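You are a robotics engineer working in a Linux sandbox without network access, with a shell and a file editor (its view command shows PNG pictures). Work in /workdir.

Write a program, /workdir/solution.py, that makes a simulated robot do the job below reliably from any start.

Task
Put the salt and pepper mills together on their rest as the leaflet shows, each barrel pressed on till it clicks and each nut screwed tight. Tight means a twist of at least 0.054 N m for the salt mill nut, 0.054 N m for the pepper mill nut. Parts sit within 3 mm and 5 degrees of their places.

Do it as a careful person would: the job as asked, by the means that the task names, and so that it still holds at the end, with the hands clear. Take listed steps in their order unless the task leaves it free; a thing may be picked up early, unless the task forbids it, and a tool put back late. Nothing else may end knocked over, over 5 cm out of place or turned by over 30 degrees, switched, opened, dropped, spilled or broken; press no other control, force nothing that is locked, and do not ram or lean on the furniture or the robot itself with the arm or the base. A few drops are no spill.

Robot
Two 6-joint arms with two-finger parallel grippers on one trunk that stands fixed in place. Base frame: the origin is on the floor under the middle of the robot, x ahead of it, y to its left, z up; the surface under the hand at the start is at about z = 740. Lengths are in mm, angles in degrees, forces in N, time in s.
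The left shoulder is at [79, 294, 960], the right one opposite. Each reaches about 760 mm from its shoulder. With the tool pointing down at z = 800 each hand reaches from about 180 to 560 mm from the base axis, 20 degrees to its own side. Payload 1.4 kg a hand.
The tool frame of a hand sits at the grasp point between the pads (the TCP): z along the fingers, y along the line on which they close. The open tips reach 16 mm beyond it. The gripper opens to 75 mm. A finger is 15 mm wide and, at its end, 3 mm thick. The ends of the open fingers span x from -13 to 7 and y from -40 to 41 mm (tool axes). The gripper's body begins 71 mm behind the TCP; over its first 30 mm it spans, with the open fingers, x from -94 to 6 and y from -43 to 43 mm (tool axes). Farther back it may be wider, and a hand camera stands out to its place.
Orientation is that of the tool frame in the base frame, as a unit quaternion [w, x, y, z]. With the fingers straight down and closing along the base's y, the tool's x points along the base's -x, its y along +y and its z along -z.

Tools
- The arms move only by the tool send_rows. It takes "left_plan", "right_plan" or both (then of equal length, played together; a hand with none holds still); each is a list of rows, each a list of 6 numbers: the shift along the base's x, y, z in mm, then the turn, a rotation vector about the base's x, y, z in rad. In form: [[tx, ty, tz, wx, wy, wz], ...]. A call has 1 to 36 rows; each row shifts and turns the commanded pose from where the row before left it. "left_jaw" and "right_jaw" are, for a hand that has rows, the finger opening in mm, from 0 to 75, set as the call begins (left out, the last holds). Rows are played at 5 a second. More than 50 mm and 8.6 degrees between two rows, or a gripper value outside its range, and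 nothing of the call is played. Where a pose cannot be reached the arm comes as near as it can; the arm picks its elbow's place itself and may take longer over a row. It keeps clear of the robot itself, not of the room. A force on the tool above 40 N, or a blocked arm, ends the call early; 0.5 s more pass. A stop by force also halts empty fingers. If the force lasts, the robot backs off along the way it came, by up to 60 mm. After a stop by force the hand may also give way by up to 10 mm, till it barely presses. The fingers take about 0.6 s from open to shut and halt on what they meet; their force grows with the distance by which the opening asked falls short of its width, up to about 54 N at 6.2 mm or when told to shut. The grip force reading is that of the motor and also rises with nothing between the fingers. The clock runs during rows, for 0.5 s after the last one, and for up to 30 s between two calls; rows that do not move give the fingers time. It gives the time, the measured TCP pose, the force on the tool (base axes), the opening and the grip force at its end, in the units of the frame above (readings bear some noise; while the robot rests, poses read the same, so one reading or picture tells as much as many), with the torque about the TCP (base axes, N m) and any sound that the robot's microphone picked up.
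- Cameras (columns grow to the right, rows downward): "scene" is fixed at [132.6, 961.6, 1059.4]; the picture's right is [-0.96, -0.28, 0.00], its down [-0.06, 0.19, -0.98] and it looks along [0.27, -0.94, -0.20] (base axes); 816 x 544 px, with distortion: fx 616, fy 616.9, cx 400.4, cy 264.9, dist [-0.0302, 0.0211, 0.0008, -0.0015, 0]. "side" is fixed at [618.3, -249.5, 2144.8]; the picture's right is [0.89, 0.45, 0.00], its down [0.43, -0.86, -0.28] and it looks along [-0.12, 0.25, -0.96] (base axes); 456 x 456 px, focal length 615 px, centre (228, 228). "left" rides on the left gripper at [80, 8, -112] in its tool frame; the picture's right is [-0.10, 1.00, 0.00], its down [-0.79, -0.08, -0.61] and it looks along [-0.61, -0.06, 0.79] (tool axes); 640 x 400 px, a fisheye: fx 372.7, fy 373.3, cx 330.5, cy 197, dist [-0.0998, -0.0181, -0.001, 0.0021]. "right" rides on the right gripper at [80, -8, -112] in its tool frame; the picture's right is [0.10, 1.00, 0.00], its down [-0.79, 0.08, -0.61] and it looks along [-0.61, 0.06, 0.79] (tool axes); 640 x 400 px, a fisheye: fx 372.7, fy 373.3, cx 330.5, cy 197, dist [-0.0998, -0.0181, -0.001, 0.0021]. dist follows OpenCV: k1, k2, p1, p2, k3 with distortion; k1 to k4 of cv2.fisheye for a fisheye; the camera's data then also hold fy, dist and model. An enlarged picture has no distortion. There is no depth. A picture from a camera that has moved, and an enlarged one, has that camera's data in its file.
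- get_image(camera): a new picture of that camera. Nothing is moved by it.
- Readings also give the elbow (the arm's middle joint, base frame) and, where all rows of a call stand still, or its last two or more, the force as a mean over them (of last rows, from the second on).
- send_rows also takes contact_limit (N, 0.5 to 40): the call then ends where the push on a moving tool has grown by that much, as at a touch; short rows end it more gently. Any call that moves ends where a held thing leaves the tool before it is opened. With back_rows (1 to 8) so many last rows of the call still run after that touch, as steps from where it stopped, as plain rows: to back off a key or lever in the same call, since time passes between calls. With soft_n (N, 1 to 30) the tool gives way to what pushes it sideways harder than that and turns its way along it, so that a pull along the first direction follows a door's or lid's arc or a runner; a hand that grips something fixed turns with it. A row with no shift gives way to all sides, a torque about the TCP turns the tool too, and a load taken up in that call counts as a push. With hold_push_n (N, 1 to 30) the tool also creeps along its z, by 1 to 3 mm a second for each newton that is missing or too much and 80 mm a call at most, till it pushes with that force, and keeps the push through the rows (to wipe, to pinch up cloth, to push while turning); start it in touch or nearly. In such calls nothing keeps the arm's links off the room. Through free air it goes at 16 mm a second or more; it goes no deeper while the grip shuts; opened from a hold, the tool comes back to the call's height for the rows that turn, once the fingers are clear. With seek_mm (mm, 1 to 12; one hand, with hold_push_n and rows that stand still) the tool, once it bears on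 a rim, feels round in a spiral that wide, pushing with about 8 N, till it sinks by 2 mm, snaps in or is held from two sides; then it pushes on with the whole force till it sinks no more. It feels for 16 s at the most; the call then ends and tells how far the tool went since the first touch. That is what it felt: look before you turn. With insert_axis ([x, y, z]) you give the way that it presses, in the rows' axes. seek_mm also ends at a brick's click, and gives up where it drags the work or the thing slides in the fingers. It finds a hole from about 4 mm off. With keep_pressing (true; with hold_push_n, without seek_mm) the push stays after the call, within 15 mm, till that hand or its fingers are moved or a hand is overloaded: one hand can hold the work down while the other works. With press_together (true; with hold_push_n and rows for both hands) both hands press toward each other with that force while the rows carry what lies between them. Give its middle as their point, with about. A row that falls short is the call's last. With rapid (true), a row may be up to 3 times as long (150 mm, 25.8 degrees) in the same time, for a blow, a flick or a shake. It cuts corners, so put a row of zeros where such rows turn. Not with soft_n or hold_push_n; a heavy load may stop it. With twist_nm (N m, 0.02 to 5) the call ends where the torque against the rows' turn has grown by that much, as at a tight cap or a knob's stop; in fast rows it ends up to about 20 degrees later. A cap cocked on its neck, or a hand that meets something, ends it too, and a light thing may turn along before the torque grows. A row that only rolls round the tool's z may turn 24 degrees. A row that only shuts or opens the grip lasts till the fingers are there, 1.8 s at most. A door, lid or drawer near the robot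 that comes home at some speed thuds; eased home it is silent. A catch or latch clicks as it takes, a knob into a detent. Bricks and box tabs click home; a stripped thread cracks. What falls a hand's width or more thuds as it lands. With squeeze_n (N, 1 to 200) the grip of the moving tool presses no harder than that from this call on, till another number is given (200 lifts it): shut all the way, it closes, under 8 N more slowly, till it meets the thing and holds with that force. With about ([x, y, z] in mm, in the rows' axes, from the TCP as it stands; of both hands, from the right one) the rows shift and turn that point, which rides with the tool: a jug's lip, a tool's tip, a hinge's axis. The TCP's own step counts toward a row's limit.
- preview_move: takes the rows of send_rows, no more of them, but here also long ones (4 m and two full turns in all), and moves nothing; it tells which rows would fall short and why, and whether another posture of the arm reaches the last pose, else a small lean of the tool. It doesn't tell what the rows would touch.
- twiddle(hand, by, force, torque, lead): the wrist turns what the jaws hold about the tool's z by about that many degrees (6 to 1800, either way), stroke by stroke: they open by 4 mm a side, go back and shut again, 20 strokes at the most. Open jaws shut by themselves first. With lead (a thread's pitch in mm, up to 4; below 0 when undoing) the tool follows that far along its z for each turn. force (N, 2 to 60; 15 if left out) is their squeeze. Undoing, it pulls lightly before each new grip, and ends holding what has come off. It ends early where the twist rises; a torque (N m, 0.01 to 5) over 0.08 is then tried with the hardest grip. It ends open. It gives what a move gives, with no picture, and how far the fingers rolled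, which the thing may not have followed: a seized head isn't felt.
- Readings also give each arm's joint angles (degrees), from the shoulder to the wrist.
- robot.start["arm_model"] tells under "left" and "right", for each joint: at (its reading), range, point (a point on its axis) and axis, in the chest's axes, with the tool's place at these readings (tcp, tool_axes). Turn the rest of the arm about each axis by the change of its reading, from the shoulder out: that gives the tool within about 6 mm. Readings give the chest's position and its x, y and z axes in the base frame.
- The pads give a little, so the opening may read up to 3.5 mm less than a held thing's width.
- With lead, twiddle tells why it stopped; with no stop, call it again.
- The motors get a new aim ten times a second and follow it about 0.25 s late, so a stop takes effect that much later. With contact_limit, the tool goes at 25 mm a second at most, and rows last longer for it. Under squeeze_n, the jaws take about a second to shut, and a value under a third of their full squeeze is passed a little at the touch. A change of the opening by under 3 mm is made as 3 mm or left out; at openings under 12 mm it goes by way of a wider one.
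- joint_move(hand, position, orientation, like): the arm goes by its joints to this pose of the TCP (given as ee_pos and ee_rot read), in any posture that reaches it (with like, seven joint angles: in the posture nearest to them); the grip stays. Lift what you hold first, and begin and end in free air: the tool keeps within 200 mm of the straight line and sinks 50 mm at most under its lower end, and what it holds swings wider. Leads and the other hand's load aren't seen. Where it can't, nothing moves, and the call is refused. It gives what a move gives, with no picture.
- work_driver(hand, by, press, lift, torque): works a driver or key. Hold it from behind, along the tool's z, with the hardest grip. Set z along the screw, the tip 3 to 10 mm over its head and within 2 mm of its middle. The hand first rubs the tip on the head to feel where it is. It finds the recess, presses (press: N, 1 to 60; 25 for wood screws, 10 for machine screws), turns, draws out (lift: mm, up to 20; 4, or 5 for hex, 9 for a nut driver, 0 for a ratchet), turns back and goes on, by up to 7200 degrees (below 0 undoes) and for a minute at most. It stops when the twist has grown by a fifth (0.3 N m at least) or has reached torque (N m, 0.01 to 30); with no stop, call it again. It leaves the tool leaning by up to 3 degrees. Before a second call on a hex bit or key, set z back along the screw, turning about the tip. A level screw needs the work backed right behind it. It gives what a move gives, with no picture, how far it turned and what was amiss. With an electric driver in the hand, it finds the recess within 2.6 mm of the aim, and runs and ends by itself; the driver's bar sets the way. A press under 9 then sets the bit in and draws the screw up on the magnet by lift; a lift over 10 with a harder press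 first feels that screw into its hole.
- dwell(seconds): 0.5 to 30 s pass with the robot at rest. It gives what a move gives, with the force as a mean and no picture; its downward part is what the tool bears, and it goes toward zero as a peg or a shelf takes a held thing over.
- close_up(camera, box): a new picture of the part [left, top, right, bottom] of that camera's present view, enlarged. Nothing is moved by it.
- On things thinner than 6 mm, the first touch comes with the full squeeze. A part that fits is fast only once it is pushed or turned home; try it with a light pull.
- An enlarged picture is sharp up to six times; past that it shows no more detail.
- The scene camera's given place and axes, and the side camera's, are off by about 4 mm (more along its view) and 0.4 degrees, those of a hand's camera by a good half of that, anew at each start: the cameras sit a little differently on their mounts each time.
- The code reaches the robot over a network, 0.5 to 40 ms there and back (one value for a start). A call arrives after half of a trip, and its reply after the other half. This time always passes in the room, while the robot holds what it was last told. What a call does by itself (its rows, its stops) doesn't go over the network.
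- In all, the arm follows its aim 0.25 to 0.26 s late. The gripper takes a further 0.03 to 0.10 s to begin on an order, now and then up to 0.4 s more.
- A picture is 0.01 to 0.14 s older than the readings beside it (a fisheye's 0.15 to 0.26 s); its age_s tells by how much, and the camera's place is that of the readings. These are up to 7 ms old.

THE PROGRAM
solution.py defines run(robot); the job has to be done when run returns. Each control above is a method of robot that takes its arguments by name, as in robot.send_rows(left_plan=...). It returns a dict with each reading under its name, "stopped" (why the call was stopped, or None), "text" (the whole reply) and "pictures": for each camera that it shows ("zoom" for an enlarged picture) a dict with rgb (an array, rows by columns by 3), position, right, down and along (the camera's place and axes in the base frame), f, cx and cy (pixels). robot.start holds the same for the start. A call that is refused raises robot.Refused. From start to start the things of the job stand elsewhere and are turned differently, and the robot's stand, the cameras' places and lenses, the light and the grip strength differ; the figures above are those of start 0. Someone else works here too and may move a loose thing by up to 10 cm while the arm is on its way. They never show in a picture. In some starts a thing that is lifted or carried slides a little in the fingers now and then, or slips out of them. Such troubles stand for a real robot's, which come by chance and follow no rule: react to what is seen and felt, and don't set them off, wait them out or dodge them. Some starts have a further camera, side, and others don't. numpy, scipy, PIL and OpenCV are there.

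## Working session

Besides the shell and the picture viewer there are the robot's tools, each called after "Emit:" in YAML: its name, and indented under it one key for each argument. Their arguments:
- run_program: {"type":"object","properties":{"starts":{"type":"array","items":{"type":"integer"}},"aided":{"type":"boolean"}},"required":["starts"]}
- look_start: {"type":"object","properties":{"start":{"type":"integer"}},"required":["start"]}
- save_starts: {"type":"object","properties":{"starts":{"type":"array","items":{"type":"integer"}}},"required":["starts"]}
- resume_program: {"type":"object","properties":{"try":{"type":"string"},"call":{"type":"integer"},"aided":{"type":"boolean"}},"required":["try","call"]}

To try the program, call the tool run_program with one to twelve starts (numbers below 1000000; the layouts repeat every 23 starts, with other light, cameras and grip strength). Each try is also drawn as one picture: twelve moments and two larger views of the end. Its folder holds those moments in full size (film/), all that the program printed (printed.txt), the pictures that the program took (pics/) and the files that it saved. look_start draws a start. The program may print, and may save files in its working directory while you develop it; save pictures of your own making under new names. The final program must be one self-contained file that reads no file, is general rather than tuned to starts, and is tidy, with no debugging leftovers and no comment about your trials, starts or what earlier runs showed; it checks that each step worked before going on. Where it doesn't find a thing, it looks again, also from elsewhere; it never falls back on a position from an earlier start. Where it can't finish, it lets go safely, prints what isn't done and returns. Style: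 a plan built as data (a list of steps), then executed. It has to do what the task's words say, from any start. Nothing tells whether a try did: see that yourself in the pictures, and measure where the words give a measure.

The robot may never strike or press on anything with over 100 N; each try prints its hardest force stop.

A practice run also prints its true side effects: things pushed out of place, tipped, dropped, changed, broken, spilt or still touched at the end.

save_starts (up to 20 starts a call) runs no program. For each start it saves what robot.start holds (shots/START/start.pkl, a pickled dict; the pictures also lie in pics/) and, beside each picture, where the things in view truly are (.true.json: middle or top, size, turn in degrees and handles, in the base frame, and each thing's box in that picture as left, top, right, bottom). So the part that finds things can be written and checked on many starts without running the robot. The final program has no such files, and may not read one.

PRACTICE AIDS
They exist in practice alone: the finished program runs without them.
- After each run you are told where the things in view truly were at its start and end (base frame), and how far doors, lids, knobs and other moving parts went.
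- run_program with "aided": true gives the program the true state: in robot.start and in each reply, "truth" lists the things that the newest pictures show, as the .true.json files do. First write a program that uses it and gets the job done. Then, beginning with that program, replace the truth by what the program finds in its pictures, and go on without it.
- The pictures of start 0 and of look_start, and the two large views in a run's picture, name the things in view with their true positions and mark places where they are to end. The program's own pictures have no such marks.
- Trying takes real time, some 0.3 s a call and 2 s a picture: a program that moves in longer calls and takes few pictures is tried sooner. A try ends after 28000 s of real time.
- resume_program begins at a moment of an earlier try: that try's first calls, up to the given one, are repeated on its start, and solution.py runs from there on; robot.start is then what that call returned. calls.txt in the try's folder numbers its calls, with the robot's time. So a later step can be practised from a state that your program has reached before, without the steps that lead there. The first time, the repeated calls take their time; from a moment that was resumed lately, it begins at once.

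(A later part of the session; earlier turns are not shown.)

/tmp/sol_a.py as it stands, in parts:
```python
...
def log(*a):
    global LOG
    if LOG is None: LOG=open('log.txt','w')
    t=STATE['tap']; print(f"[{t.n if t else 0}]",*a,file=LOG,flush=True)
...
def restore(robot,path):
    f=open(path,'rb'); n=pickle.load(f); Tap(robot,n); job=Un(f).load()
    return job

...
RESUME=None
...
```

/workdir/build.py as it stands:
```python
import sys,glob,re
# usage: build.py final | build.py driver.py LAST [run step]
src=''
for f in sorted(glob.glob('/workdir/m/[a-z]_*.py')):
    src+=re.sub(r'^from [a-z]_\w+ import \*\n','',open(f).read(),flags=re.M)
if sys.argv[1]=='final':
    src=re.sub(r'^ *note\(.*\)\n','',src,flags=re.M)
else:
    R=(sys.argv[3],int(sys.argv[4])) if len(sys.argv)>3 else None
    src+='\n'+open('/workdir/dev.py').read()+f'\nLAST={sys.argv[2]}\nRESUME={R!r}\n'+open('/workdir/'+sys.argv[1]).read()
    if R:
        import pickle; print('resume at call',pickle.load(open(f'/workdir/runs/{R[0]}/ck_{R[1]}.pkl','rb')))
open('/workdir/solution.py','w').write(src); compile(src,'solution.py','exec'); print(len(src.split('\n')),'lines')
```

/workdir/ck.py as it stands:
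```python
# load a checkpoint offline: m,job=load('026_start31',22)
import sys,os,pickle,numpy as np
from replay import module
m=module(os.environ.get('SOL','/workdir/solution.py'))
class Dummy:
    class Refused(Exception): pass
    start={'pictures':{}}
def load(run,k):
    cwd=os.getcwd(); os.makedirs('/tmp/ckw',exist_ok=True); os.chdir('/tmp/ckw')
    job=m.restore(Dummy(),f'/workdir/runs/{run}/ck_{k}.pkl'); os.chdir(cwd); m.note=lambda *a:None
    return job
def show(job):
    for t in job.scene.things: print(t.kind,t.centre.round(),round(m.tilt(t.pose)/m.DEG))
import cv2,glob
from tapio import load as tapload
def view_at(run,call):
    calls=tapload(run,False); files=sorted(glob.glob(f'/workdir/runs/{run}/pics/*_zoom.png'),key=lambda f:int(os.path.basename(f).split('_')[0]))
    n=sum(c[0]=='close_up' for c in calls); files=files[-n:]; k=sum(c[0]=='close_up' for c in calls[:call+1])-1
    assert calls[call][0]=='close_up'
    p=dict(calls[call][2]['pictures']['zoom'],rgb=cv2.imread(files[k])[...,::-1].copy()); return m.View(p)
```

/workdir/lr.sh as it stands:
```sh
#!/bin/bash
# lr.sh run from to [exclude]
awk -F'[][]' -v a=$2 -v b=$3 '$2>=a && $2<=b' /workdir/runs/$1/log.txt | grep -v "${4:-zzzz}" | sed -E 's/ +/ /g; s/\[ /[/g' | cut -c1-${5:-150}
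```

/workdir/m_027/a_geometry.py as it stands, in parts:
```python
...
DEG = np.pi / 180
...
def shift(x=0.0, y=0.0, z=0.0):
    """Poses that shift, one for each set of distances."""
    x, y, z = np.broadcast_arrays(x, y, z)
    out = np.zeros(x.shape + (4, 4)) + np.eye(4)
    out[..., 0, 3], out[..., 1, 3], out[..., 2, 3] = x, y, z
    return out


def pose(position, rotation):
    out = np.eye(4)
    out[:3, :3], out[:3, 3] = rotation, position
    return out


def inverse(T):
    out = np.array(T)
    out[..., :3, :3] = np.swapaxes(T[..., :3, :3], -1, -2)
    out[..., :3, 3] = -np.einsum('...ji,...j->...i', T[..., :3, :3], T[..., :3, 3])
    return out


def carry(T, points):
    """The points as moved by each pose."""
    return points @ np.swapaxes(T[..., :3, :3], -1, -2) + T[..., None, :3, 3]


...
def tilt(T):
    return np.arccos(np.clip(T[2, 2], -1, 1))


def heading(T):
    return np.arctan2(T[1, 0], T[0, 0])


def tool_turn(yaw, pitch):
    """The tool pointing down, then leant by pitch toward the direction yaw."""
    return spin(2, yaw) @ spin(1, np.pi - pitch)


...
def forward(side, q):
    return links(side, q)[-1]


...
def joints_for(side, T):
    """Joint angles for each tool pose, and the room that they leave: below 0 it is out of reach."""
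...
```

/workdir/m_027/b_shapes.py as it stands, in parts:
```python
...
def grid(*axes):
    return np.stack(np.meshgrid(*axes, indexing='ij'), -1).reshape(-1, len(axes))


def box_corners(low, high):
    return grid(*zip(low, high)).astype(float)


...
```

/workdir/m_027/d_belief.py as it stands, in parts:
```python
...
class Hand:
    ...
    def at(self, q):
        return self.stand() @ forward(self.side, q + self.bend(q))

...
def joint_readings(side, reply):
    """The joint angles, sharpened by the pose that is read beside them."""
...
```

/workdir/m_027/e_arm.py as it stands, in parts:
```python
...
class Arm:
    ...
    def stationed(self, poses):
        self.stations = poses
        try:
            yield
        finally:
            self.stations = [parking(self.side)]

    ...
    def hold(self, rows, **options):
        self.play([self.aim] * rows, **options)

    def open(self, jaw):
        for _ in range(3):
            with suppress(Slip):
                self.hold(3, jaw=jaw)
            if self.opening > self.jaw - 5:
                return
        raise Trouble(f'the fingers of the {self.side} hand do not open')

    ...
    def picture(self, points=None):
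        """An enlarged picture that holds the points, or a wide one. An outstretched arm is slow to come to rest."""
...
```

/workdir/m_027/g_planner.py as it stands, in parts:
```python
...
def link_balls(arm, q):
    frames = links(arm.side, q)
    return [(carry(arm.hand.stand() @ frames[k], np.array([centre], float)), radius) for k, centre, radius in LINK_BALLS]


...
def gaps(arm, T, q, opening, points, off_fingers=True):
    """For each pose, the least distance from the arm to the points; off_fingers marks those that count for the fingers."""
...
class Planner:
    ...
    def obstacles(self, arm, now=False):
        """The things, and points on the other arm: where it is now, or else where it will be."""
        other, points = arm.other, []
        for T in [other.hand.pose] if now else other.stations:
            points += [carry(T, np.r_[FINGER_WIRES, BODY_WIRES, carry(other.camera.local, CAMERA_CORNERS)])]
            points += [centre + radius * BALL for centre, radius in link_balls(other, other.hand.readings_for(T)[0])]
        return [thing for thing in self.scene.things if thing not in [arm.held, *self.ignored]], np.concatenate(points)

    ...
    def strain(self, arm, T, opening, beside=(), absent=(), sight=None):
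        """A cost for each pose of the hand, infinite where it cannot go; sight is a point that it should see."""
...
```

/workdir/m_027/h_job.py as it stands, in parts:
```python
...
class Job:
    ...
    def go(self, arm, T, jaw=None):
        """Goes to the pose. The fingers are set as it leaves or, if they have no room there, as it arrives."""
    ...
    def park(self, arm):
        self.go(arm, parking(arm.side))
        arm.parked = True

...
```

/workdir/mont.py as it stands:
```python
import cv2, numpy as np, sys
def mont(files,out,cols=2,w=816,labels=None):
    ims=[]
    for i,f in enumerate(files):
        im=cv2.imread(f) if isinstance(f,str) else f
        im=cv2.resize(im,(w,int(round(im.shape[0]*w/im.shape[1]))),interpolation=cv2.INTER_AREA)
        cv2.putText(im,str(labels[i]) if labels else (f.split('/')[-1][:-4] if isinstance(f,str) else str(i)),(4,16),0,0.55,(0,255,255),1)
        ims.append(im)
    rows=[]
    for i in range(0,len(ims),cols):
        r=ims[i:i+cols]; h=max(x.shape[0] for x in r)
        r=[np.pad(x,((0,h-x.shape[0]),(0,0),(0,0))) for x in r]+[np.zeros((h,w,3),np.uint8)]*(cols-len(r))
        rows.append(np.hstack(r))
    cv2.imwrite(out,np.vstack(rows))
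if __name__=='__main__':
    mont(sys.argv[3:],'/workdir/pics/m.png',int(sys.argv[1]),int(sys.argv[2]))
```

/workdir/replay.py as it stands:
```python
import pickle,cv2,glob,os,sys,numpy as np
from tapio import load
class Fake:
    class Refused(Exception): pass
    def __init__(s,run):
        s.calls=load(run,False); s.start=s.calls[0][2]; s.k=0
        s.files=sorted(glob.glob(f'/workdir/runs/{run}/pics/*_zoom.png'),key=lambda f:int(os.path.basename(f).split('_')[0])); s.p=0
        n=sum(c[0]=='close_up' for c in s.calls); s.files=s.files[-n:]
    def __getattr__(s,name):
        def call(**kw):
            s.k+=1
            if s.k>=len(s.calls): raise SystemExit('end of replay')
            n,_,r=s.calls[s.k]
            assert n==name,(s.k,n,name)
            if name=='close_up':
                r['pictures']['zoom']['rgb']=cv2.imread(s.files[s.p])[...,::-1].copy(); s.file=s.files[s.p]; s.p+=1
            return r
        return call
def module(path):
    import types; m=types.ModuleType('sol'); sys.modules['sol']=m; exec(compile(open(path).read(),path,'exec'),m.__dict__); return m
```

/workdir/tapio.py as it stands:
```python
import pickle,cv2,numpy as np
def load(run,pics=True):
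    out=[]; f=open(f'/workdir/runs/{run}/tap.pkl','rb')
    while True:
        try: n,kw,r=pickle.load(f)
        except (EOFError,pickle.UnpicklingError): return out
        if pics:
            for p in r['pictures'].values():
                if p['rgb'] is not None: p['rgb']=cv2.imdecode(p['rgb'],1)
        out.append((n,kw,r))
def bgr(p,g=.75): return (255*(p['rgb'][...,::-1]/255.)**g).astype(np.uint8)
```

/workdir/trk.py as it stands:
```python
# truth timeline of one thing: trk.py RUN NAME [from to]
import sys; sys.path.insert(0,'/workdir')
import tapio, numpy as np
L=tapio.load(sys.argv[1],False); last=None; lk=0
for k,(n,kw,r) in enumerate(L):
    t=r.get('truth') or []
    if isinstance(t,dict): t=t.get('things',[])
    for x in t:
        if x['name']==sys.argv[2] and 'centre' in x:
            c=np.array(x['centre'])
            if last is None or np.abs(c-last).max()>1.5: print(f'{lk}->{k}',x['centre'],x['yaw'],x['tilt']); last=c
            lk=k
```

```bash
cd /workdir && cat > x8.py <<'E'
def run(robot):
    job=restore(robot,f'/workdir/runs/{RESUME[0]}/ck_{RESUME[1]}.pkl')
    right,left=job.arms
    out=[]
    job.park(left); job.park(right)
    for yaw,pitch,jaw in ((0,0,75),(-90,0,75),(-90,0,0),(-90,60,75),(45,0,75),(90,0,75)):
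        try:
            T=shift(430,130,990)@tool_turn(yaw*DEG,pitch*DEG)
            job.go(left,T,jaw)
            point=carry(left.hand.pose,np.array([[-40.,0,-60]]))[0]
            with left.stationed([left.hand.pose]):
                best=None
                for p in (60,52,44):
                  for d in (300,340):
                    ahead=right.camera.local[:3,3]+d*np.array([-np.sin(23*DEG),0,np.cos(23*DEG)])
                    V=shift(*point)@tool_turn(80*DEG,(p+50)*DEG)@shift(*-ahead)
                    c=job.planner.strain(right,V[None],75)[0]
                    if best is None or c<best[0]: best=(c,V,p)
            log(yaw,pitch,best[0],best[2])
            job.go(right,best[1],75); right.hold(3)
            view=right.picture(carry(left.hand.pose,box_corners((-100,-65,-130),(30,65,16))))
            out.append((view.rgb,view.f,view.centre,inverse(right.camera.pose)@left.hand.pose,left.opening))
            job.park(right)
        except Exception as e: log(traceback.format_exc()[-400:])
    pickle.dump(out,open('hand.pkl','wb'))
E
python3 build.py x8.py 900 027_start61 2
```

```text
resume at call 26
2706 lines
```

Emit:
resume_program:
  try: "027_start61"
  call: 26
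  aided: true

```text
start 61: the program ran to its end; ended at 70 s after 5 calls; force stops 0; side effects: none; picture: runs/028_start61/film.png
truly, at the start (base frame, mm): mill rest middle [480.0, 130.0, 750.0], turned -90.0 degrees; salt mill foot middle [398.0, -78.0, 754.0], turned -133.0 degrees; salt mill shaft middle [625.0, -64.0, 828.0], turned -107.0 degrees; salt burr ring middle [396.0, 362.0, 751.0], turned -56.0 degrees; spacer sleeve middle [507.0, 390.0, 751.0], turned -9.0 degrees; guide collar middle [542.0, -180.0, 749.0], turned -98.0 degrees; salt mill head middle [331.0, 87.0, 758.0], turned 137.0 degrees; pepper mill foot middle [333.0, 184.0, 754.0], turned 137.0 degrees; pepper mill shaft middle [644.0, -3.0, 828.0], turned -82.0 degrees; pepper burr ring middle [235.0, -71.0, 751.0], turned -16.0 degrees; spacer sleeve middle [575.0, 232.0, 751.0], turned -25.0 degrees; guide collar middle [622.0, 156.0, 749.0], turned -162.0 degrees; pepper mill head middle [280.0, 401.0, 758.0], turned 152.0 degrees; salt mill barrel middle [505.0, 300.0, 766.0], turned -69.0 degrees; salt mill nut middle [359.0, -187.0, 749.0], turned -16.0 degrees; pepper mill barrel middle [514.0, -47.0, 766.0], turned -151.0 degrees
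truly, at the end (base frame, mm): mill rest middle [480.0, 130.0, 750.0], turned -90.0 degrees; salt mill foot middle [398.0, -78.0, 754.0], turned -133.0 degrees; salt mill shaft middle [625.0, -64.0, 828.0], turned -107.0 degrees; salt burr ring middle [396.0, 362.0, 751.0], turned -56.0 degrees; spacer sleeve middle [507.0, 390.0, 751.0], turned -9.0 degrees; guide collar middle [542.0, -180.0, 749.0], turned -98.0 degrees; salt mill head middle [331.0, 87.0, 758.0], turned 137.0 degrees; pepper mill foot middle [333.0, 184.0, 754.0], turned 137.0 degrees; pepper mill shaft middle [644.0, -3.0, 828.0], turned -82.0 degrees; pepper burr ring middle [235.0, -71.0, 751.0], turned -16.0 degrees; spacer sleeve middle [575.0, 232.0, 751.0], turned -25.0 degrees; guide collar middle [622.0, 156.0, 749.0], turned -162.0 degrees; pepper mill head middle [280.0, 401.0, 758.0], turned 152.0 degrees; salt mill barrel middle [505.0, 300.0, 766.0], turned -69.0 degrees; salt mill nut middle [359.0, -187.0, 749.0], turned -16.0 degrees; pepper mill barrel middle [514.0, -47.0, 766.0], turned -151.0 degrees
```

```bash
cd /workdir && cat runs/028_start61/log.txt | cut -c1-200 | head -40
```

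```text
[28] up(arm, arm.hand.pose, level, back), *self.way_up(arm, goal, level, back)[::-1], arm.joints(goal)]
                                                                                                          ~~~~~~~~~~^^^^^^
  File "solution.py", line 1060, in joints
    raise Trouble(f'a pose is beyond the reach of the {self.side} arm')
<run_path>.Trouble: a pose is beyond the reach of the left arm

[28] up(arm, arm.hand.pose, level, back), *self.way_up(arm, goal, level, back)[::-1], arm.joints(goal)]
                                                                                                          ~~~~~~~~~~^^^^^^
  File "solution.py", line 1060, in joints
    raise Trouble(f'a pose is beyond the reach of the {self.side} arm')
<run_path>.Trouble: a pose is beyond the reach of the left arm

[28] up(arm, arm.hand.pose, level, back), *self.way_up(arm, goal, level, back)[::-1], arm.joints(goal)]
                                                                                                          ~~~~~~~~~~^^^^^^
  File "solution.py", line 1060, in joints
    raise Trouble(f'a pose is beyond the reach of the {self.side} arm')
<run_path>.Trouble: a pose is beyond the reach of the left arm

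[29] -90 60 inf 60
[29] p(arm, arm.hand.pose, level, back), *self.way_up(arm, goal, level, back)[::-1], arm.joints(goal)]
                                                                                                          ~~~~~~~~~~^^^^^^
  File "solution.py", line 1060, in joints
    raise Trouble(f'a pose is beyond the reach of the {self.side} arm')
<run_path>.Trouble: a pose is beyond the reach of the right arm

[29] up(arm, arm.hand.pose, level, back), *self.way_up(arm, goal, level, back)[::-1], arm.joints(goal)]
                                                                                                          ~~~~~~~~~~^^^^^^
  File "solution.py", line 1060, in joints
    raise Trouble(f'a pose is beyond the reach of the {self.side} arm')
<run_path>.Trouble: a pose is beyond the reach of the left arm

[31] 90 0 inf 60
[31] p(arm, arm.hand.pose, level, back), *self.way_up(arm, goal, level, back)[::-1], arm.joints(goal)]
                                                                                                          ~~~~~~~~~~^^^^^^
  File "solution.py", line 1060, in joints
    raise Trouble(f'a pose is beyond the reach of the {self.side} arm')
<run_path>.Trouble: a pose is beyond the reach of the right arm
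```

```bash
cd /workdir && cat > x8.py <<'E'
def run(robot):
    job=restore(robot,f'/workdir/runs/{RESUME[0]}/ck_{RESUME[1]}.pkl')
    right,left=job.arms
    out=[]
    job.park(left); job.park(right)
    for yaw,pitch,jaw in ((0,0,75),(-45,0,75),(-90,0,75),(-90,0,0),(-100,70,75),(-130,0,75),(45,0,75),(70,0,75)):
        try:
            T=shift(340,130,960)@tool_turn(yaw*DEG,pitch*DEG)
            job.go(left,T,jaw)
            point=carry(left.hand.pose,np.array([[-40.,0,-60]]))[0]
            with left.stationed([left.hand.pose]):
                options=grid(np.arange(30,126,12.5)*DEG,np.arange(40,100,8)*DEG,np.array([280,320,380]))
                ahead=right.camera.local[:3,3]+options[:,2:]*[-np.sin(23*DEG),0,np.cos(23*DEG)]
                V=shift(*point)@tool_turn(options[:,0],options[:,1])@shift(*-ahead.T)
                c=job.planner.strain(right,V,75)+((options[:,1]-100*DEG)/(15*DEG))**2+((options[:,0]-80*DEG)/(25*DEG))**2+options[:,2]/100
            log(yaw,pitch,c.min(),options[c.argmin()]/[DEG,DEG,1])
            job.go(right,V[c.argmin()],75); right.hold(3)
            view=right.picture(carry(left.hand.pose,box_corners((-100,-65,-130),(30,65,16))))
            out.append((view.rgb,view.f,view.centre,inverse(right.camera.pose)@left.hand.pose,left.opening))
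            job.park(right)
        except Exception as e: log(traceback.format_exc()[-200:])
    pickle.dump(out,open('hand.pkl','wb'))
E
python3 build.py x8.py 900 027_start61 2
```

```text
resume at call 26
2703 lines
```

Emit:
resume_program:
  try: "027_start61"
  call: 26
  aided: true

```text
start 61: the program ran to its end; ended at 237 s after 70 calls; force stops 0; side effects: none; picture: runs/029_start61/film.png
truly, at the start (base frame, mm): mill rest middle [480.0, 130.0, 750.0], turned -90.0 degrees; salt mill foot middle [398.0, -78.0, 754.0], turned -133.0 degrees; salt mill shaft middle [625.0, -64.0, 828.0], turned -107.0 degrees; salt burr ring middle [396.0, 362.0, 751.0], turned -56.0 degrees; spacer sleeve middle [507.0, 390.0, 751.0], turned -9.0 degrees; guide collar middle [542.0, -180.0, 749.0], turned -98.0 degrees; salt mill head middle [331.0, 87.0, 758.0], turned 137.0 degrees; pepper mill foot middle [333.0, 184.0, 754.0], turned 137.0 degrees; pepper mill shaft middle [644.0, -3.0, 828.0], turned -82.0 degrees; pepper burr ring middle [235.0, -71.0, 751.0], turned -16.0 degrees; spacer sleeve middle [575.0, 232.0, 751.0], turned -25.0 degrees; guide collar middle [622.0, 156.0, 749.0], turned -162.0 degrees; pepper mill head middle [280.0, 401.0, 758.0], turned 152.0 degrees; salt mill barrel middle [505.0, 300.0, 766.0], turned -69.0 degrees; salt mill nut middle [359.0, -187.0, 749.0], turned -16.0 degrees; pepper mill barrel middle [514.0, -47.0, 766.0], turned -151.0 degrees
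truly, at the end (base frame, mm): mill rest middle [480.0, 130.0, 750.0], turned -90.0 degrees; salt mill foot middle [398.0, -78.0, 754.0], turned -133.0 degrees; salt mill shaft middle [625.0, -64.0, 828.0], turned -107.0 degrees; salt burr ring middle [396.0, 362.0, 751.0], turned -56.0 degrees; spacer sleeve middle [507.0, 390.0, 751.0], turned -9.0 degrees; guide collar middle [542.0, -180.0, 749.0], turned -98.0 degrees; salt mill head middle [331.0, 87.0, 758.0], turned 137.0 degrees; pepper mill foot middle [333.0, 184.0, 754.0], turned 137.0 degrees; pepper mill shaft middle [644.0, -3.0, 828.0], turned -82.0 degrees; pepper burr ring middle [235.0, -71.0, 751.0], turned -16.0 degrees; spacer sleeve middle [575.0, 232.0, 751.0], turned -25.0 degrees; guide collar middle [622.0, 156.0, 749.0], turned -162.0 degrees; pepper mill head middle [280.0, 401.0, 758.0], turned 152.0 degrees; salt mill barrel middle [505.0, 300.0, 766.0], turned -69.0 degrees; salt mill nut middle [359.0, -187.0, 749.0], turned -16.0 degrees; pepper mill barrel middle [514.0, -47.0, 766.0], turned -151.0 degrees
```

```bash
cd /workdir && cat runs/029_start61/log.txt | cut -c1-200 | head -20; cat > t_hand.py <<'E'
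from ck import *
import itertools
out=pickle.load(open('runs/029_start61/hand.pkl','rb'))
from scipy.spatial import ConvexHull
for k,(rgb,f,c,T,op) in enumerate(out):
    im=(255*(rgb[...,::-1]/255.)**.45).astype(np.uint8).copy()
    def pr(P): X=m.carry(T,P); return X[:,:2]/X[:,2:]*f+c
    for hull in m.FINGER_HULLS:
        for s in (1,-1):
            u=pr((hull.corners+[0,op/2,0])*[1,s,1]); cv2.polylines(im,[u[ConvexHull(u).vertices].round().astype(np.int32)],True,(0,255,0) if s>0 else (0,255,255),1)
    for hull in m.BODY_HULLS:
        u=pr(hull.corners); cv2.polylines(im,[u[ConvexHull(u).vertices].round().astype(np.int32)],True,(255,0,255),1)
    u=pr(np.array([[-84,-54,-58.],[-84,54,-58]]))
    for p in u: cv2.circle(im,tuple(p.round().astype(int)),4,(0,0,255),-1)
    cv2.imwrite(f'/tmp/h{k}.png',im)
print(len(out))
E
OMP_NUM_THREADS=1 python3 t_hand.py; python3 mont.py 3 600 /tmp/h0.png /tmp/h1.png /tmp/h2.png /tmp/h4.png /tmp/h5.png /tmp/h7.png
```

```text
[29] 0 0 5.215723560229792 [ 67.5  80.  280. ]
[37] -45 0 5.344021615703664 [ 67.5  80.  280. ]
[45] -90 0 5.7408948661113985 [ 67.5  80.  280. ]
[54] -90 0 5.956804666128303 [ 67.5  80.  280. ]
[63] -100 70 5.331383273899309 [ 67.5  80.  280. ]
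[71] -130 0 4.976939048505995 [ 67.5  80.  280. ]
[80] 45 0 5.033808626694929 [ 67.5  80.  280. ]
[88] 70 0 5.333755411394852 [ 67.5  80.  280. ]
8
```

View /workdir/pics/m.png

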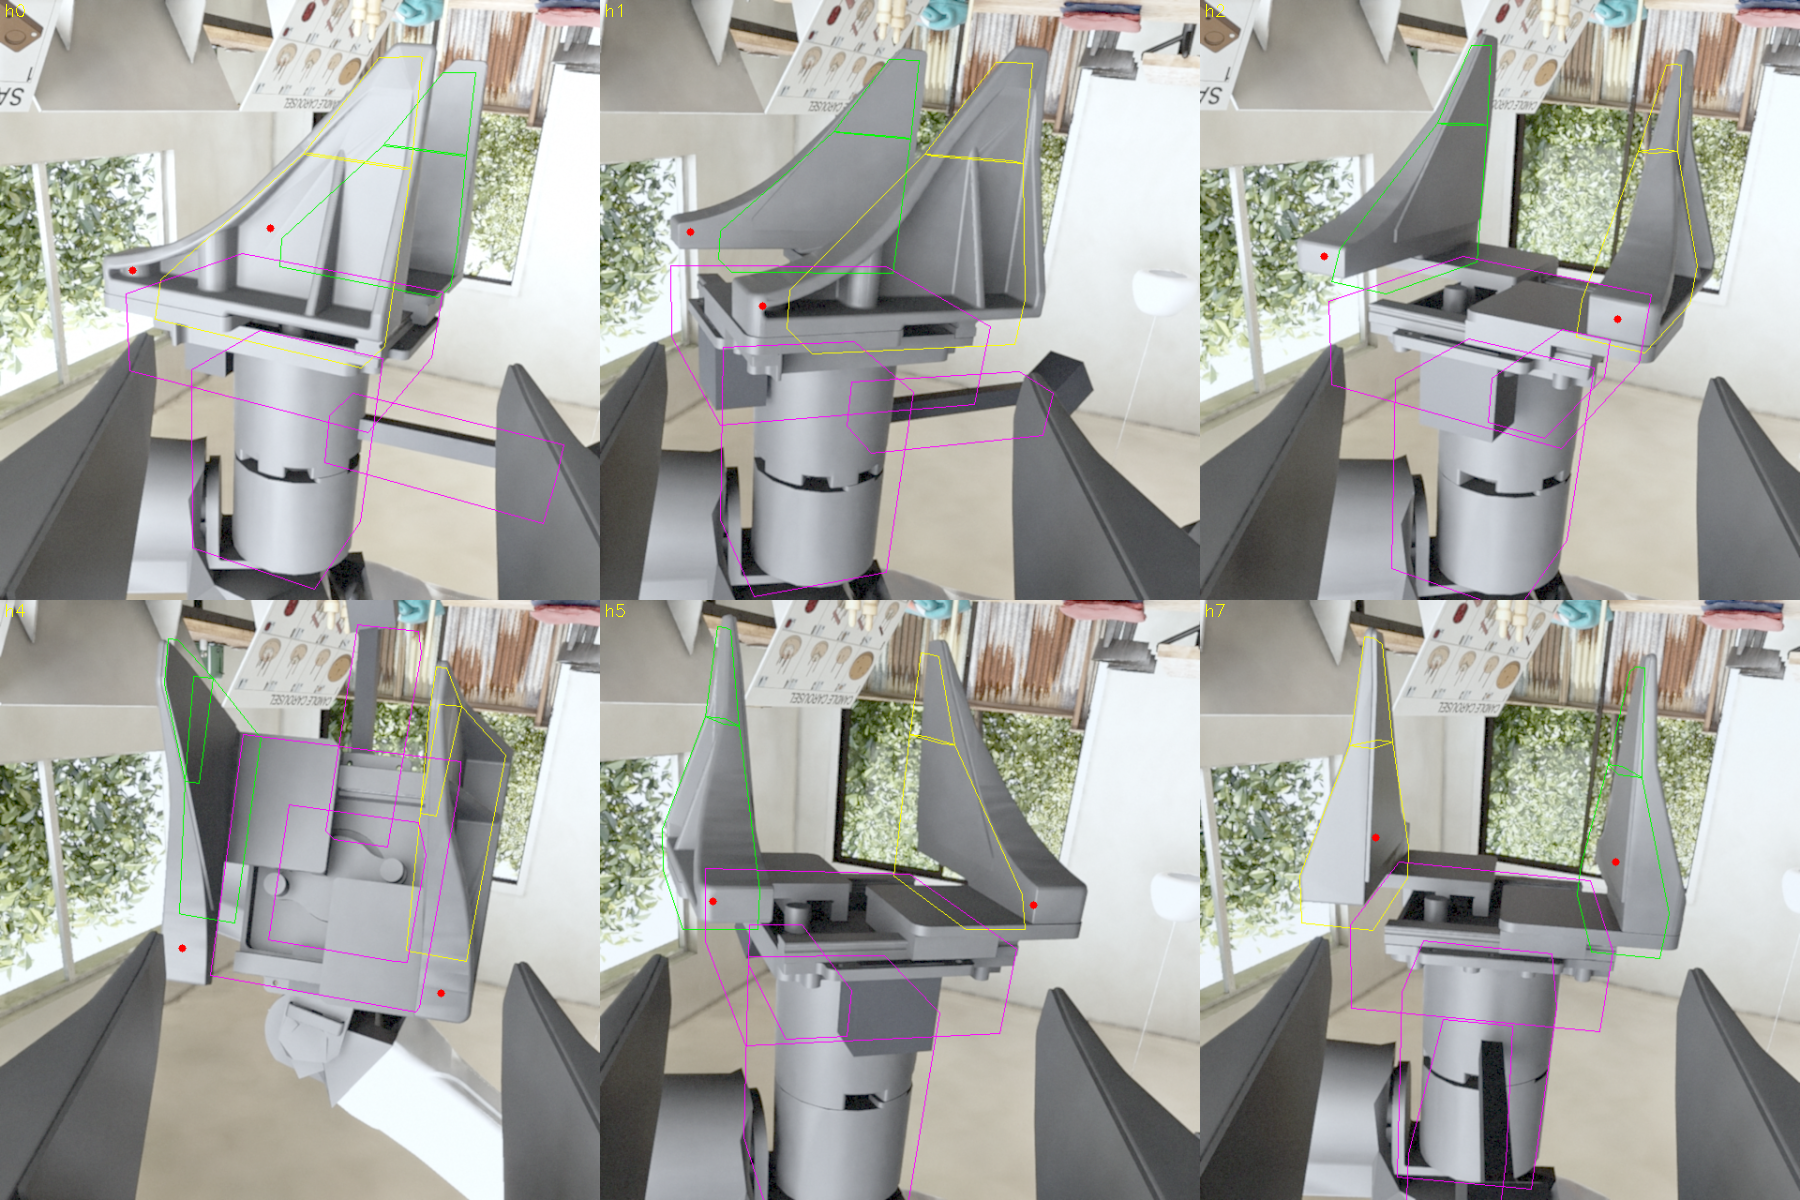

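```bash
cd /workdir && cat > /tmp/t.py <<'E'
from ck import *
np.set_printoptions(precision=1,suppress=True,linewidth=200)
calls=tapload('027_start60',False)
for i in range(286,316):
    n,kw,r=calls[i]
    if n!='close_up': print(i,n,r.get('left_joint angles'),r.get('left_ee_pos'),r.get('right_ee_pos'),len(kw.get('right_plan',[])), len(kw.get('left_plan',[])))
job=load('027_start60',8); R,L=job.arms
for i in (302,303,306,307,310):
    r=calls[i if calls[i][0]!='close_up' else i-1][2]
    ql=m.joint_readings('left',r); qr=m.joint_readings('right',r)
    R.hand.q=qr; R.hand.pose=R.hand.at(qr)
    T=L.hand.at(ql)
    _,pts=job.planner.obstacles(L,True)
    print(i,m.gaps(L,T[None],ql[None],33,pts), m.tilt(T)/m.DEG, m.heading(T)/m.DEG)
for i in (303,307,310):
    r=calls[i-1 if calls[i-1][0]!='close_up' else i-2][2]
    sent=m.forward('left',m.joint_readings('left',r))
    for k,row in enumerate(calls[i][1]['left_plan'][:9]):
        sent=m.pose(sent[:3,3]+row[:3],m.Rotation.from_rotvec(row[3:]).as_matrix()@sent[:3,:3])
        q=m.joints_for('left',sent)[0]
        X=m.carry(m.inverse(sent),pts); 
        print(i,k+1,sent[:3,3],m.gaps(L,L.hand.at(q)[None],q[None],33,pts),[m.cdist(c,pts).min().round()-rad for c,rad in m.link_balls(L,q)])
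E
OMP_NUM_THREADS=1 python3 - < /tmp/t.py; ./lr.sh 027_start56 322 372 zzz 200 | grep -v " key" | head -70
```

```text
286 send_rows [50.0, 22.1, 0.0, 136.2, -21.6, 129.1, 36.2] [375.7, 55.3, 815.3] [248.9, -363.1, 992.4] 25 0
287 send_rows [66.2, 44.8, 0.0, 88.6, 0.5, 123.6, 30.8] [353.1, -184.0, 839.4] [248.8, -363.1, 992.3] 0 23
288 send_rows [70.8, 64.8, 0.0, 56.2, 9.9, 118.7, 26.0] [332.6, -290.1, 817.5] [248.7, -363.1, 992.3] 0 22
290 send_rows [70.3, 68.0, 0.0, 56.6, 7.0, 118.4, 25.6] [336.4, -287.5, 788.0] [248.6, -363.1, 992.2] 0 7
292 send_rows [70.2, 69.3, 0.0, 56.6, 5.7, 118.3, 25.5] [337.2, -286.1, 775.8] [248.6, -363.1, 992.2] 0 6
293 send_rows [70.2, 69.5, 0.0, 57.3, 3.9, 118.0, 25.2] [337.3, -288.4, 774.3] [248.6, -363.1, 992.2] 0 1
294 send_rows [70.2, 69.8, 0.0, 57.0, 4.3, 118.5, 25.2] [338.5, -287.0, 771.7] [248.5, -363.1, 992.2] 0 1
295 send_rows [70.1, 70.0, 0.0, 56.3, 5.0, 118.4, 25.1] [338.7, -287.0, 772.4] [248.5, -363.0, 992.2] 0 1
296 send_rows [70.2, 70.0, 0.0, 56.8, 4.6, 118.1, 25.3] [337.4, -286.7, 770.0] [248.5, -363.0, 992.2] 0 1
297 send_rows [70.4, 69.9, 0.0, 57.4, 4.1, 118.4, 25.4] [335.1, -286.8, 768.9] [248.5, -363.1, 992.2] 0 1
298 send_rows [70.4, 69.8, 0.0, 56.9, 4.7, 118.4, 25.4] [335.1, -287.3, 771.0] [248.5, -363.1, 992.2] 0 1
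299 send_rows [70.3, 69.9, 0.0, 56.8, 4.8, 118.3, 25.7] [336.3, -286.9, 770.3] [248.5, -363.0, 992.2] 0 6
300 send_rows [70.2, 67.2, 0.0, 56.6, 9.6, 118.3, 26.1] [335.2, -281.1, 788.9] [248.4, -363.0, 992.2] 0 8
301 send_rows [70.2, 66.1, 0.0, 56.4, 11.2, 118.3, 26.1] [334.7, -280.0, 798.5] [248.4, -363.0, 992.2] 0 6
303 send_rows [70.1, 62.5, 0.0, 52.9, 20.0, 118.0, 26.0] [332.7, -275.7, 838.9] [248.4, -363.0, 991.8] 0 29
304 joint_move [70.1, 62.6, 0.0, 53.4, 20.3, 117.7, 26.0] [331.2, -273.0, 834.4] [248.4, -363.0, 991.8] 0 0
305 send_rows [70.2, 62.6, 0.0, 54.3, 20.2, 117.7, 26.0] [329.6, -269.8, 827.7] [248.4, -363.0, 991.8] 0 4
307 send_rows [70.2, 61.7, 0.0, 53.0, 24.4, 117.6, 26.0] [327.0, -264.1, 836.9] [248.4, -363.0, 991.8] 0 26
308 joint_move [70.2, 61.9, 0.0, 53.0, 24.9, 117.6, 26.1] [325.7, -262.2, 833.7] [248.4, -363.0, 991.8] 0 0
309 send_rows [70.2, 62.0, 0.0, 53.3, 25.3, 117.5, 26.1] [324.4, -259.8, 830.3] [248.4, -363.0, 991.8] 0 4
310 send_rows [70.2, 61.9, 0.0, 51.1, 29.7, 117.4, 26.1] [322.6, -253.9, 836.7] [248.3, -363.0, 991.8] 0 24
311 joint_move [70.2, 62.0, 0.0, 51.2, 30.0, 117.3, 26.1] [321.7, -252.3, 833.9] [248.3, -363.0, 991.8] 0 0
312 send_rows [70.2, 62.1, 0.0, 51.8, 30.5, 117.3, 26.0] [320.4, -248.2, 828.9] [248.3, -363.0, 991.8] 0 4
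314 send_rows [22.5, 23.5, 0.0, 94.5, 21.0, 52.7, -31.9] [477.6, 37.7, 949.3] [248.2, -363.0, 991.8] 0 24
302 [40.] 127.99872285029602 145.81852894903463
303 [25.2] 129.4980337720862 144.5644319184899
306 [31.3] 130.9730084765155 143.43452822209113
307 [26.7] 132.4738832691408 142.2795116254956
310 [25.7] 135.27161299083406 140.53441747494514
303 1 [ 333.7 -278.7  793.9] [40.5] [np.float64(316.0), np.float64(258.0), np.float64(202.0), np.float64(159.0), np.float64(117.0), np.float64(40.0), np.float64(86.0)]
303 2 [ 331.2 -275.2  783.7] [41.2] [np.float64(316.0), np.float64(256.0), np.float64(201.0), np.float64(159.0), np.float64(120.0), np.float64(41.0), np.float64(90.0)]
303 3 [ 331.3 -275.2  799.9] [38.1] [np.float64(316.0), np.float64(259.0), np.float64(203.0), np.float64(157.0), np.float64(113.0), np.float64(38.0), np.float64(84.0)]
303 4 [ 331.3 -274.8  816.1] [34.6] [np.float64(316.0), np.float64(258.0), np.float64(206.0), np.float64(157.0), np.float64(109.0), np.float64(35.0), np.float64(81.0)]
303 5 [ 331.5 -274.9  832. ] [28.9] [np.float64(316.0), np.float64(258.0), np.float64(208.0), np.float64(158.0), np.float64(105.0), np.float64(29.0), np.float64(77.0)]
303 6 [ 331.5 -274.6  845.3] [22.8] [np.float64(316.0), np.float64(259.0), np.float64(210.0), np.float64(159.0), np.float64(104.0), np.float64(23.0), np.float64(73.0)]
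303 7 [ 331.6 -274.6  856.5] [18.9] [np.float64(316.0), np.float64(259.0), np.float64(212.0), np.float64(160.0), np.float64(103.0), np.float64(19.0), np.float64(68.0)]
303 8 [ 331.6 -274.6  866.6] [17.] [np.float64(316.0), np.float64(260.0), np.float64(213.0), np.float64(160.0), np.float64(103.0), np.float64(17.0), np.float64(64.0)]
303 9 [ 331.9 -274.1  877. ] [17.] [np.float64(316.0), np.float64(260.0), np.float64(215.0), np.float64(162.0), np.float64(104.0), np.float64(17.0), np.float64(60.0)]
307 1 [ 328.4 -267.7  823.6] [32.9] [np.float64(316.0), np.float64(259.0), np.float64(209.0), np.float64(159.0), np.float64(107.0), np.float64(33.0), np.float64(81.0)]
307 2 [ 328.  -266.7  831.6] [29.8] [np.float64(316.0), np.float64(259.0), np.float64(210.0), np.float64(159.0), np.float64(106.0), np.float64(30.0), np.float64(79.0)]
307 3 [ 328.1 -266.5  845.3] [23.6] [np.float64(316.0), np.float64(259.0), np.float64(212.0), np.float64(161.0), np.float64(104.0), np.float64(24.0), np.float64(74.0)]
307 4 [ 328.  -266.1  857.8] [20.2] [np.float64(316.0), np.float64(260.0), np.float64(214.0), np.float64(162.0), np.float64(105.0), np.float64(20.0), np.float64(69.0)]
307 5 [ 328.2 -266.3  868. ] [18.7] [np.float64(316.0), np.float64(261.0), np.float64(215.0), np.float64(162.0), np.float64(105.0), np.float64(19.0), np.float64(65.0)]
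307 6 [ 328.2 -266.2  878.1] [18.6] [np.float64(316.0), np.float64(261.0), np.float64(217.0), np.float64(163.0), np.float64(105.0), np.float64(19.0), np.float64(62.0)]
307 7 [ 328.2 -265.8  888.7] [19.7] [np.float64(316.0), np.float64(261.0), np.float64(219.0), np.float64(164.0), np.float64(105.0), np.float64(20.0), np.float64(61.0)]
307 8 [ 337.4 -258.4  892.8] [26.] [np.float64(320.0), np.float64(267.0), np.float64(224.0), np.float64(170.0), np.float64(113.0), np.float64(26.0), np.float64(68.0)]
307 9 [ 349.7 -248.1  894.5] [32.5] [np.float64(326.0), np.float64(275.0), np.float64(232.0), np.float64(179.0), np.float64(122.0), np.float64(37.0), np.float64(77.0)]
310 1 [ 323.3 -257.5  828.1] [31.] [np.float64(316.0), np.float64(259.0), np.float64(210.0), np.float64(159.0), np.float64(104.0), np.float64(31.0), np.float64(81.0)]
310 2 [ 323.4 -257.7  838.4] [25.7] [np.float64(316.0), np.float64(259.0), np.float64(211.0), np.float64(160.0), np.float64(103.0), np.float64(26.0), np.float64(77.0)]
310 3 [ 323.5 -257.7  849. ] [21.7] [np.float64(316.0), np.float64(259.0), np.float64(213.0), np.float64(160.0), np.float64(103.0), np.float64(22.0), np.float64(72.0)]
310 4 [ 323.5 -257.4  859.6] [19.5] [np.float64(316.0), np.float64(260.0), np.float64(214.0), np.float64(161.0), np.float64(104.0), np.float64(19.0), np.float64(68.0)]
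310 5 [ 323.5 -257.1  869.6] [19.1] [np.float64(316.0), np.float64(260.0), np.float64(216.0), np.float64(162.0), np.float64(104.0), np.float64(19.0), np.float64(65.0)]
310 6 [ 323.7 -257.4  878.1] [18.3] [np.float64(316.0), np.float64(261.0), np.float64(217.0), np.float64(162.0), np.float64(104.0), np.float64(18.0), np.float64(63.0)]
310 7 [ 323.8 -257.5  886.7] [19.] [np.float64(316.0), np.float64(261.0), np.float64(218.0), np.float64(163.0), np.float64(104.0), np.float64(19.0), np.float64(61.0)]
310 8 [ 323.8 -257.3  895.2] [19.7] [np.float64(316.0), np.float64(261.0), np.float64(219.0), np.float64(163.0), np.float64(104.0), np.float64(20.0), np.float64(61.0)]
310 9 [ 323.7 -256.9  903.9] [18.8] [np.float64(316.0), np.float64(262.0), np.float64(220.0), np.float64(165.0), np.float64(104.0), np.float64(19.0), np.float64(61.0)]
[322] lower 10.9 p0 miss [0.7 -0.4 0. ] F [1.9 -1.7 -1.4]
[323] lower 8.4 p0 miss [0.5 -0.6 2.1] F [0.2 1.3 1.3]
[324] lower 5.9 p0 miss [0.5 -0.4 4.1] F [-2. 0.5 -0.3]
[325] lower 6.5 p1 miss [0.2 -0.8 3.3] F [-0.2 1.4 2.7]
[326] lower 6.3 p2 miss [-0.2 -0. -0.3] F [-0.5 0.9 1.2]
[327] lower 3.8 p0 miss [0.6 -0.6 3.2] F [0.3 0.6 -0.4]
[328] lower 1.3 p0 miss [0.7 -0.6 5. ] F [-1.4 1.2 1.6]
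[329] lower 2.7 p1 miss [0.5 -0.6 3.4] F [0.1 0.3 1.7]
[330] lower 2.6 p2 miss [1.3 0.2 3.5] F [0.5 0.3 3.4]
[331] lower 2.6 p3 miss [0.6 -0.2 3.2] F [0.3 3. 4.9]
[332] wiggle 5.8 -> 6.2 [-0.7 2. 3.7]
[333] wiggle 5.8 -> 6.6 [1.7 0.6 1.8]
[334] wiggle 5.8 -> 6.4 [0.9 1.7 2.9]
[334] TROUBLE the ring is held up 6 mm above its seat
[339] v137 l see ring 0.76 s6 n78 d[-0. -0.1 -0.4 1.3 -0.5] 
[339] place 5.657631232750065 True [379.3 -139.5 773.1]
[342] v138 l see ring 0.72 s6 n71 d[0. -0. -0.4 1.2 -0.4] 
[342] v138 l see shaft 0.66 s9 n172 d[-0.8 1.4 -0. 0. -0.1] 
[342] line_up miss [2. 4.5 -4. ] turn [1.2 0.7 0.5]
[344] v139 l see ring 0.75 s3 n75 d[-0. -0.1 -0.3 0.9 -0.4] 
[344] v139 l see shaft 0.68 s7 n166 d[0.4 0.3 -0.3 -0.1 -0.3] 
[344] line_up miss [-0.3 1.8 -4. ] turn [0.8 0.2 0.1]
[345] WATCH cost 2.6 dist 350 from vertical 45 own 78 apart 104
[348] v140 l see rest 0.65 s8 n177 d[1. 0.2 0.3 -0.4 0. ] 
[348] v141 r see rest 0.64 s0 n163 d[-0.5 -0.9 0.3 -0.1 -0. ] 
[348] v142 l see ring 0.85 s6 n77 d[-0.1 -0.4 -0.4 1.2 -0.6] 
[348] v143 r see ring 0.74 s13 n103 d[0.1 0. -0.3 1.5 -0.8] 
[348] v144 l see foot 0.71 s1 n309 d[-1.1 0.2 0.1 -0. 0.1] MOVED
[348] v145 r see foot 0.66 s1 n372 d[-0.4 0. 0.7 0.1 0.1] 
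[348] line_up miss [0.5 -2.2 -0.4] turn [0.8 -0.3 -1.4]
[349] lower 27.8 p0 miss [-3.8 1.3 -7.3] F [0.4 -0.9 -0.5]
[350] lower 27.8 p0 miss [-1.5 -0.4 -5. ] F [-1.2 1. -1.8]
[351] lower 18.7 p0 miss [1.1 -2.7 1.9] F [1.4 -0.7 -0.5]
[352] lower 18.7 p0 miss [1.4 -0.9 0. ] F [0.8 -1.5 0. ]
[353] lower 16.2 p0 miss [0.3 0.5 1.3] F [0. 0. -0.6]
[354] lower 13.7 p0 miss [0. 1.4 1.2] F [0. 0.6 -1. ]
[355] lower 13.7 p0 miss [1. -0.3 0.3] F [-0.1 -0.1 -0.5]
[356] lower 11.2 p0 miss [1.3 -0.2 1.8] F [1.3 -0.1 -1.4]
[357] lower 11.2 p0 miss [-1.1 0.1 1.7] F [2.7 -1. -1.3]
[358] lower 8.7 p0 miss [-0.2 0.1 2.2] F [-0.1 -0.3 -1.2]
[359] lower 6.2 p0 miss [0.2 0.7 2.2] F [0.9 0.7 -1.2]
[360] lower 3.7 p0 miss [0.2 0.6 2.7] F [-0.3 1. -0.9]
[361] lower 1.2 p0 miss [0.9 -0.2 5.6] F [0.9 -0.5 1. ]
[362] lower 3.3 p1 miss [0.3 0.1 2.4] F [-1.4 1.7 0.9]
[363] lower 0.8 p0 miss [0.6 -0.9 6.3] F [2.8 1.2 2.4]
[364] lower 3.5 p1 miss [0.4 -0.9 3. ] F [3. -0.5 1.1]
[365] lower 3.1 p2 miss [0. -0.8 2.9] F [1.6 -0.1 3.5]
[366] lower 2.4 p3 miss [0.1 -0.6 3.1] F [0.5 0.6 3.8]
[367] wiggle 5.5 -> 6.1 [0.9 0.3 1.7]
[368] wiggle 5.5 -> 6.5 [2.1 -0.5 1.5]
[369] wiggle 5.5 -> 6.8 [1.5 -0.8 0.8]
[369] TROUBLE the ring is held up 7 mm above its seat
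```

```bash
cd /workdir && ./lr.sh 027_start56 285 430 'lower' 170 | grep -A1 "see ring\|PLAN\|TROUBLE\|SEATED\|grip\|see foot" | grep -v "^--\|see shaft\|see rest" | head -90;  python3 trk.py 027_start56 "pepper burr ring" | awk -F'->' '$1>285 && $1<430' | awk 'NR%6==1'
```

```text
[295] v124 r see ring 0.81 s6 n66 d[-1.1 -0.5 1.3 0. -0.1] 
[295] key 118.5 now 118.0 peak 34 next 17 world 20.5
[295] v125 l see ring 0.82 s3 n101 d[0.7 0.3 -0. -0.4 0.2] 
[295] key 118.5 now 117.0 peak 6 next 6 world 20.5
[295] SEATED salt ring [-0.4 0.2 0.2] tilt 0.1 TRUE foot(289.0,-190.0,767.0 y20.0 t0) shaft(289.0,-190.0,829.0 y-32.0 t0) ring(289.0,-190.0,780.0 y20.0 t0)
[295] ===== 8 fit the pepper mill's ring clock 440 real 791 cpu 68
[295] PLAN ring at [618. -92.7 751. ] left pitch 54 bearing 220 pick 2.9 total 7.3
[300] v126 l see ring 0.85 s3 n158 d[1.1 -0.6 -0.5 -0.4 -0.2] 
[300] key 92.5 now 92.5 peak 27 next 10 world 92.5
[302] v127 l see ring 0.74 s3 n163 d[0.8 -0.3 -0.4 -0.3 -0.1] 
[302] key 92.5 now 92.5 peak 35 next 17 world 92.5
[305] grip ring 33.3 force [0.3 -0.1 0.3] pads on part [-1.4 1. 14.6]
[309] v128 l see ring 0.86 s1 n82 d[0.5 -0.7 0.1 -0.3 -0.2] 
[309] key 92.5 now 92.5 peak 41 next 28 world 92.6
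[311] v129 l see ring 0.75 s0 n77 d[-0.1 -0.4 -0. -0. -0. ] 
[311] key 92.5 now 92.5 peak 29 next 21 world 31.1
[313] v130 l see ring 0.75 s0 n80 d[-0. -0.1 -0.1 0.1 0.1] 
[313] key 92.5 now 93.0 peak 28 next 20 world 30.8
[317] v133 l see ring 0.82 s0 n71 d[-0.1 -0.3 -0.1 0.2 -0.1] 
[317] key 92.5 now 92.5 peak 34 next 23 world 30.6
[317] v134 r see ring 0.76 s1 n89 d[0.1 -0.2 0.1 -0. -0.2] 
[317] key 92.5 now 92.5 peak 34 next 11 world 30.6
[317] v135 l see foot 0.69 s5 n308 d[-0.3 0.2 0.3 0. 0.1] 
[317] key 84.5 now 84.5 peak 31 next 8 world 31.1
[317] v136 r see foot 0.62 s1 n357 d[-1.1 0.2 0.9 0. 0.1] 
[317] key 84.0 now 84.0 peak 25 next 8 world 30.6
[334] TROUBLE the ring is held up 6 mm above its seat
[339] v137 l see ring 0.76 s6 n78 d[-0. -0.1 -0.4 1.3 -0.5] 
[339] key 92.5 now 89.0 peak 21 next 16 world 30.4
[342] v138 l see ring 0.72 s6 n71 d[0. -0. -0.4 1.2 -0.4] 
[342] key 92.5 now 71.5 peak 18 next 15 world 31.0
[344] v139 l see ring 0.75 s3 n75 d[-0. -0.1 -0.3 0.9 -0.4] 
[344] key 92.5 now 71.5 peak 23 next 18 world 30.7
[348] v142 l see ring 0.85 s6 n77 d[-0.1 -0.4 -0.4 1.2 -0.6] 
[348] key 92.5 now 89.0 peak 32 next 23 world 30.7
[348] v143 r see ring 0.74 s13 n103 d[0.1 0. -0.3 1.5 -0.8] 
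[348] key 88.5 now 88.5 peak 33 next 16 world 26.7
[348] v144 l see foot 0.71 s1 n309 d[-1.1 0.2 0.1 -0. 0.1] MOVED
[348] key 84.0 now 81.5 peak 30 next 12 world 30.6
[348] v145 r see foot 0.66 s1 n372 d[-0.4 0. 0.7 0.1 0.1] 
[348] key 81.5 now 81.5 peak 33 next 10 world 28.1
[369] TROUBLE the ring is held up 7 mm above its seat
[376] v146 l see ring 0.89 s4 n69 d[-0.1 -0. -0.3 0.6 0.8] 
[376] key 88.5 now 89.0 peak 38 next 24 world 99.7
[392] v147 l see ring 0.75 s2 n163 d[0.3 -0.3 -0.7 -0.4 -0.2] 
[392] key 89.0 now 89.0 peak 30 next 14 world 100.5
[392] PLAN ring at [457.2 -4.1 750.9] left pitch 54 bearing 220 pick 2.9 total 7.5
[394] v148 l see ring 0.78 s3 n164 d[0.2 0.8 -0.1 -0.3 -0.3] 
[394] key 89.0 now 88.5 peak 26 next 10 world 100.5
[396] v149 l see ring 0.76 s1 n163 d[0.4 -0.5 0.1 -0.3 -0.2] 
[396] key 89.0 now 88.5 peak 34 next 16 world 100.5
[399] grip ring 33.2 force [0.2 -0.2 0.2] pads on part [-0.1 0.1 18.9]
[402] v150 l see ring 0.91 s1 n87 d[0. -0.2 0.1 -0.4 -0.4] 
[402] key 89.0 now 88.5 peak 37 next 17 world 100.2
[404] v151 l see ring 0.69 s0 n105 d[-0. -0.1 -0.1 0.2 -0.1] 
[404] key 88.5 now 88.5 peak 23 next 15 world 28.0
[406] v152 l see ring 0.72 s1 n100 d[0.2 0.2 0. 0.1 -0.1] 
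[406] key 88.5 now 89.0 peak 23 next 18 world 28.0
[410] v155 l see ring 0.77 s0 n99 d[-0.2 -0.3 -0. -0.1 -0. ] 
[410] key 88.5 now 88.5 peak 29 next 16 world 28.2
[410] v156 r see ring 0.74 s1 n120 d[0.3 -0.1 0.2 0.5 -0.1] 
[410] key 88.5 now 87.5 peak 25 next 10 world 28.2
[410] v157 l see foot 0.68 s1 n308 d[-0.2 0.2 -0. 0.3 0.1] 
[410] key 81.0 now 80.0 peak 28 next 11 world 27.6
[410] v158 r see foot 0.71 s6 n346 d[0. -1.3 0.8 0.4 -0. ] 
[410] key 80.5 now 80.0 peak 20 next 9 world 27.1
[413] v161 l see ring 0.81 s1 n97 d[-0.2 -0.4 -0.1 0. -0.1] 
[413] key 88.5 now 88.5 peak 26 next 15 world 27.3
[413] v162 r see ring 0.73 s2 n112 d[0.2 -0.1 0. 0.3 -0.2] 
[413] key 88.5 now 87.0 peak 25 next 9 world 27.3
[413] v163 l see foot 0.68 s1 n306 d[-0. 0.3 -0. 0.1 0. ] 
[413] key 80.5 now 80.0 peak 31 next 13 world 27.1
[413] v164 r see foot 0.71 s4 n355 d[0.1 -0.9 0.6 0.2 -0. ] 
[413] key 80.0 now 80.0 peak 21 next 8 world 26.6
[416] v167 l see ring 0.81 s1 n104 d[-0.2 -0.5 -0. -0.1 0. ] 
[416] key 88.5 now 88.5 peak 28 next 16 world 26.7
[416] v168 r see ring 0.72 s1 n119 d[0.1 -0.3 0.1 0.2 -0.2] 
[416] key 88.0 now 87.0 peak 27 next 11 world 26.2
[416] v169 l see foot 0.71 s0 n305 d[-0. 0.2 0. 0. 0.1] 
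[416] key 80.0 now 80.0 peak 31 next 13 world 26.6
[416] v170 r see foot 0.71 s5 n352 d[0. -1. 0.6 0.2 -0. ] 
[416] key 80.0 now 79.5 peak 22 next 9 world 26.6
305->306 [610.0, -94.0, 759.0] 92.0 2
317->318 [376.0, -145.0, 801.0] 30.0 1
337->338 [379.0, -148.0, 932.0] 26.0 1
350->351 [378.0, -148.0, 800.0] 28.0 1
358->359 [377.0, -145.0, 788.0] 28.0 1
377->378 [449.0, -6.0, 761.0] 100.0 2
399->400 [452.0, -6.0, 769.0] 100.0 2
413->414 [376.0, -146.0, 805.0] 27.0 0
421->422 [377.0, -145.0, 789.0] 27.0 0
```

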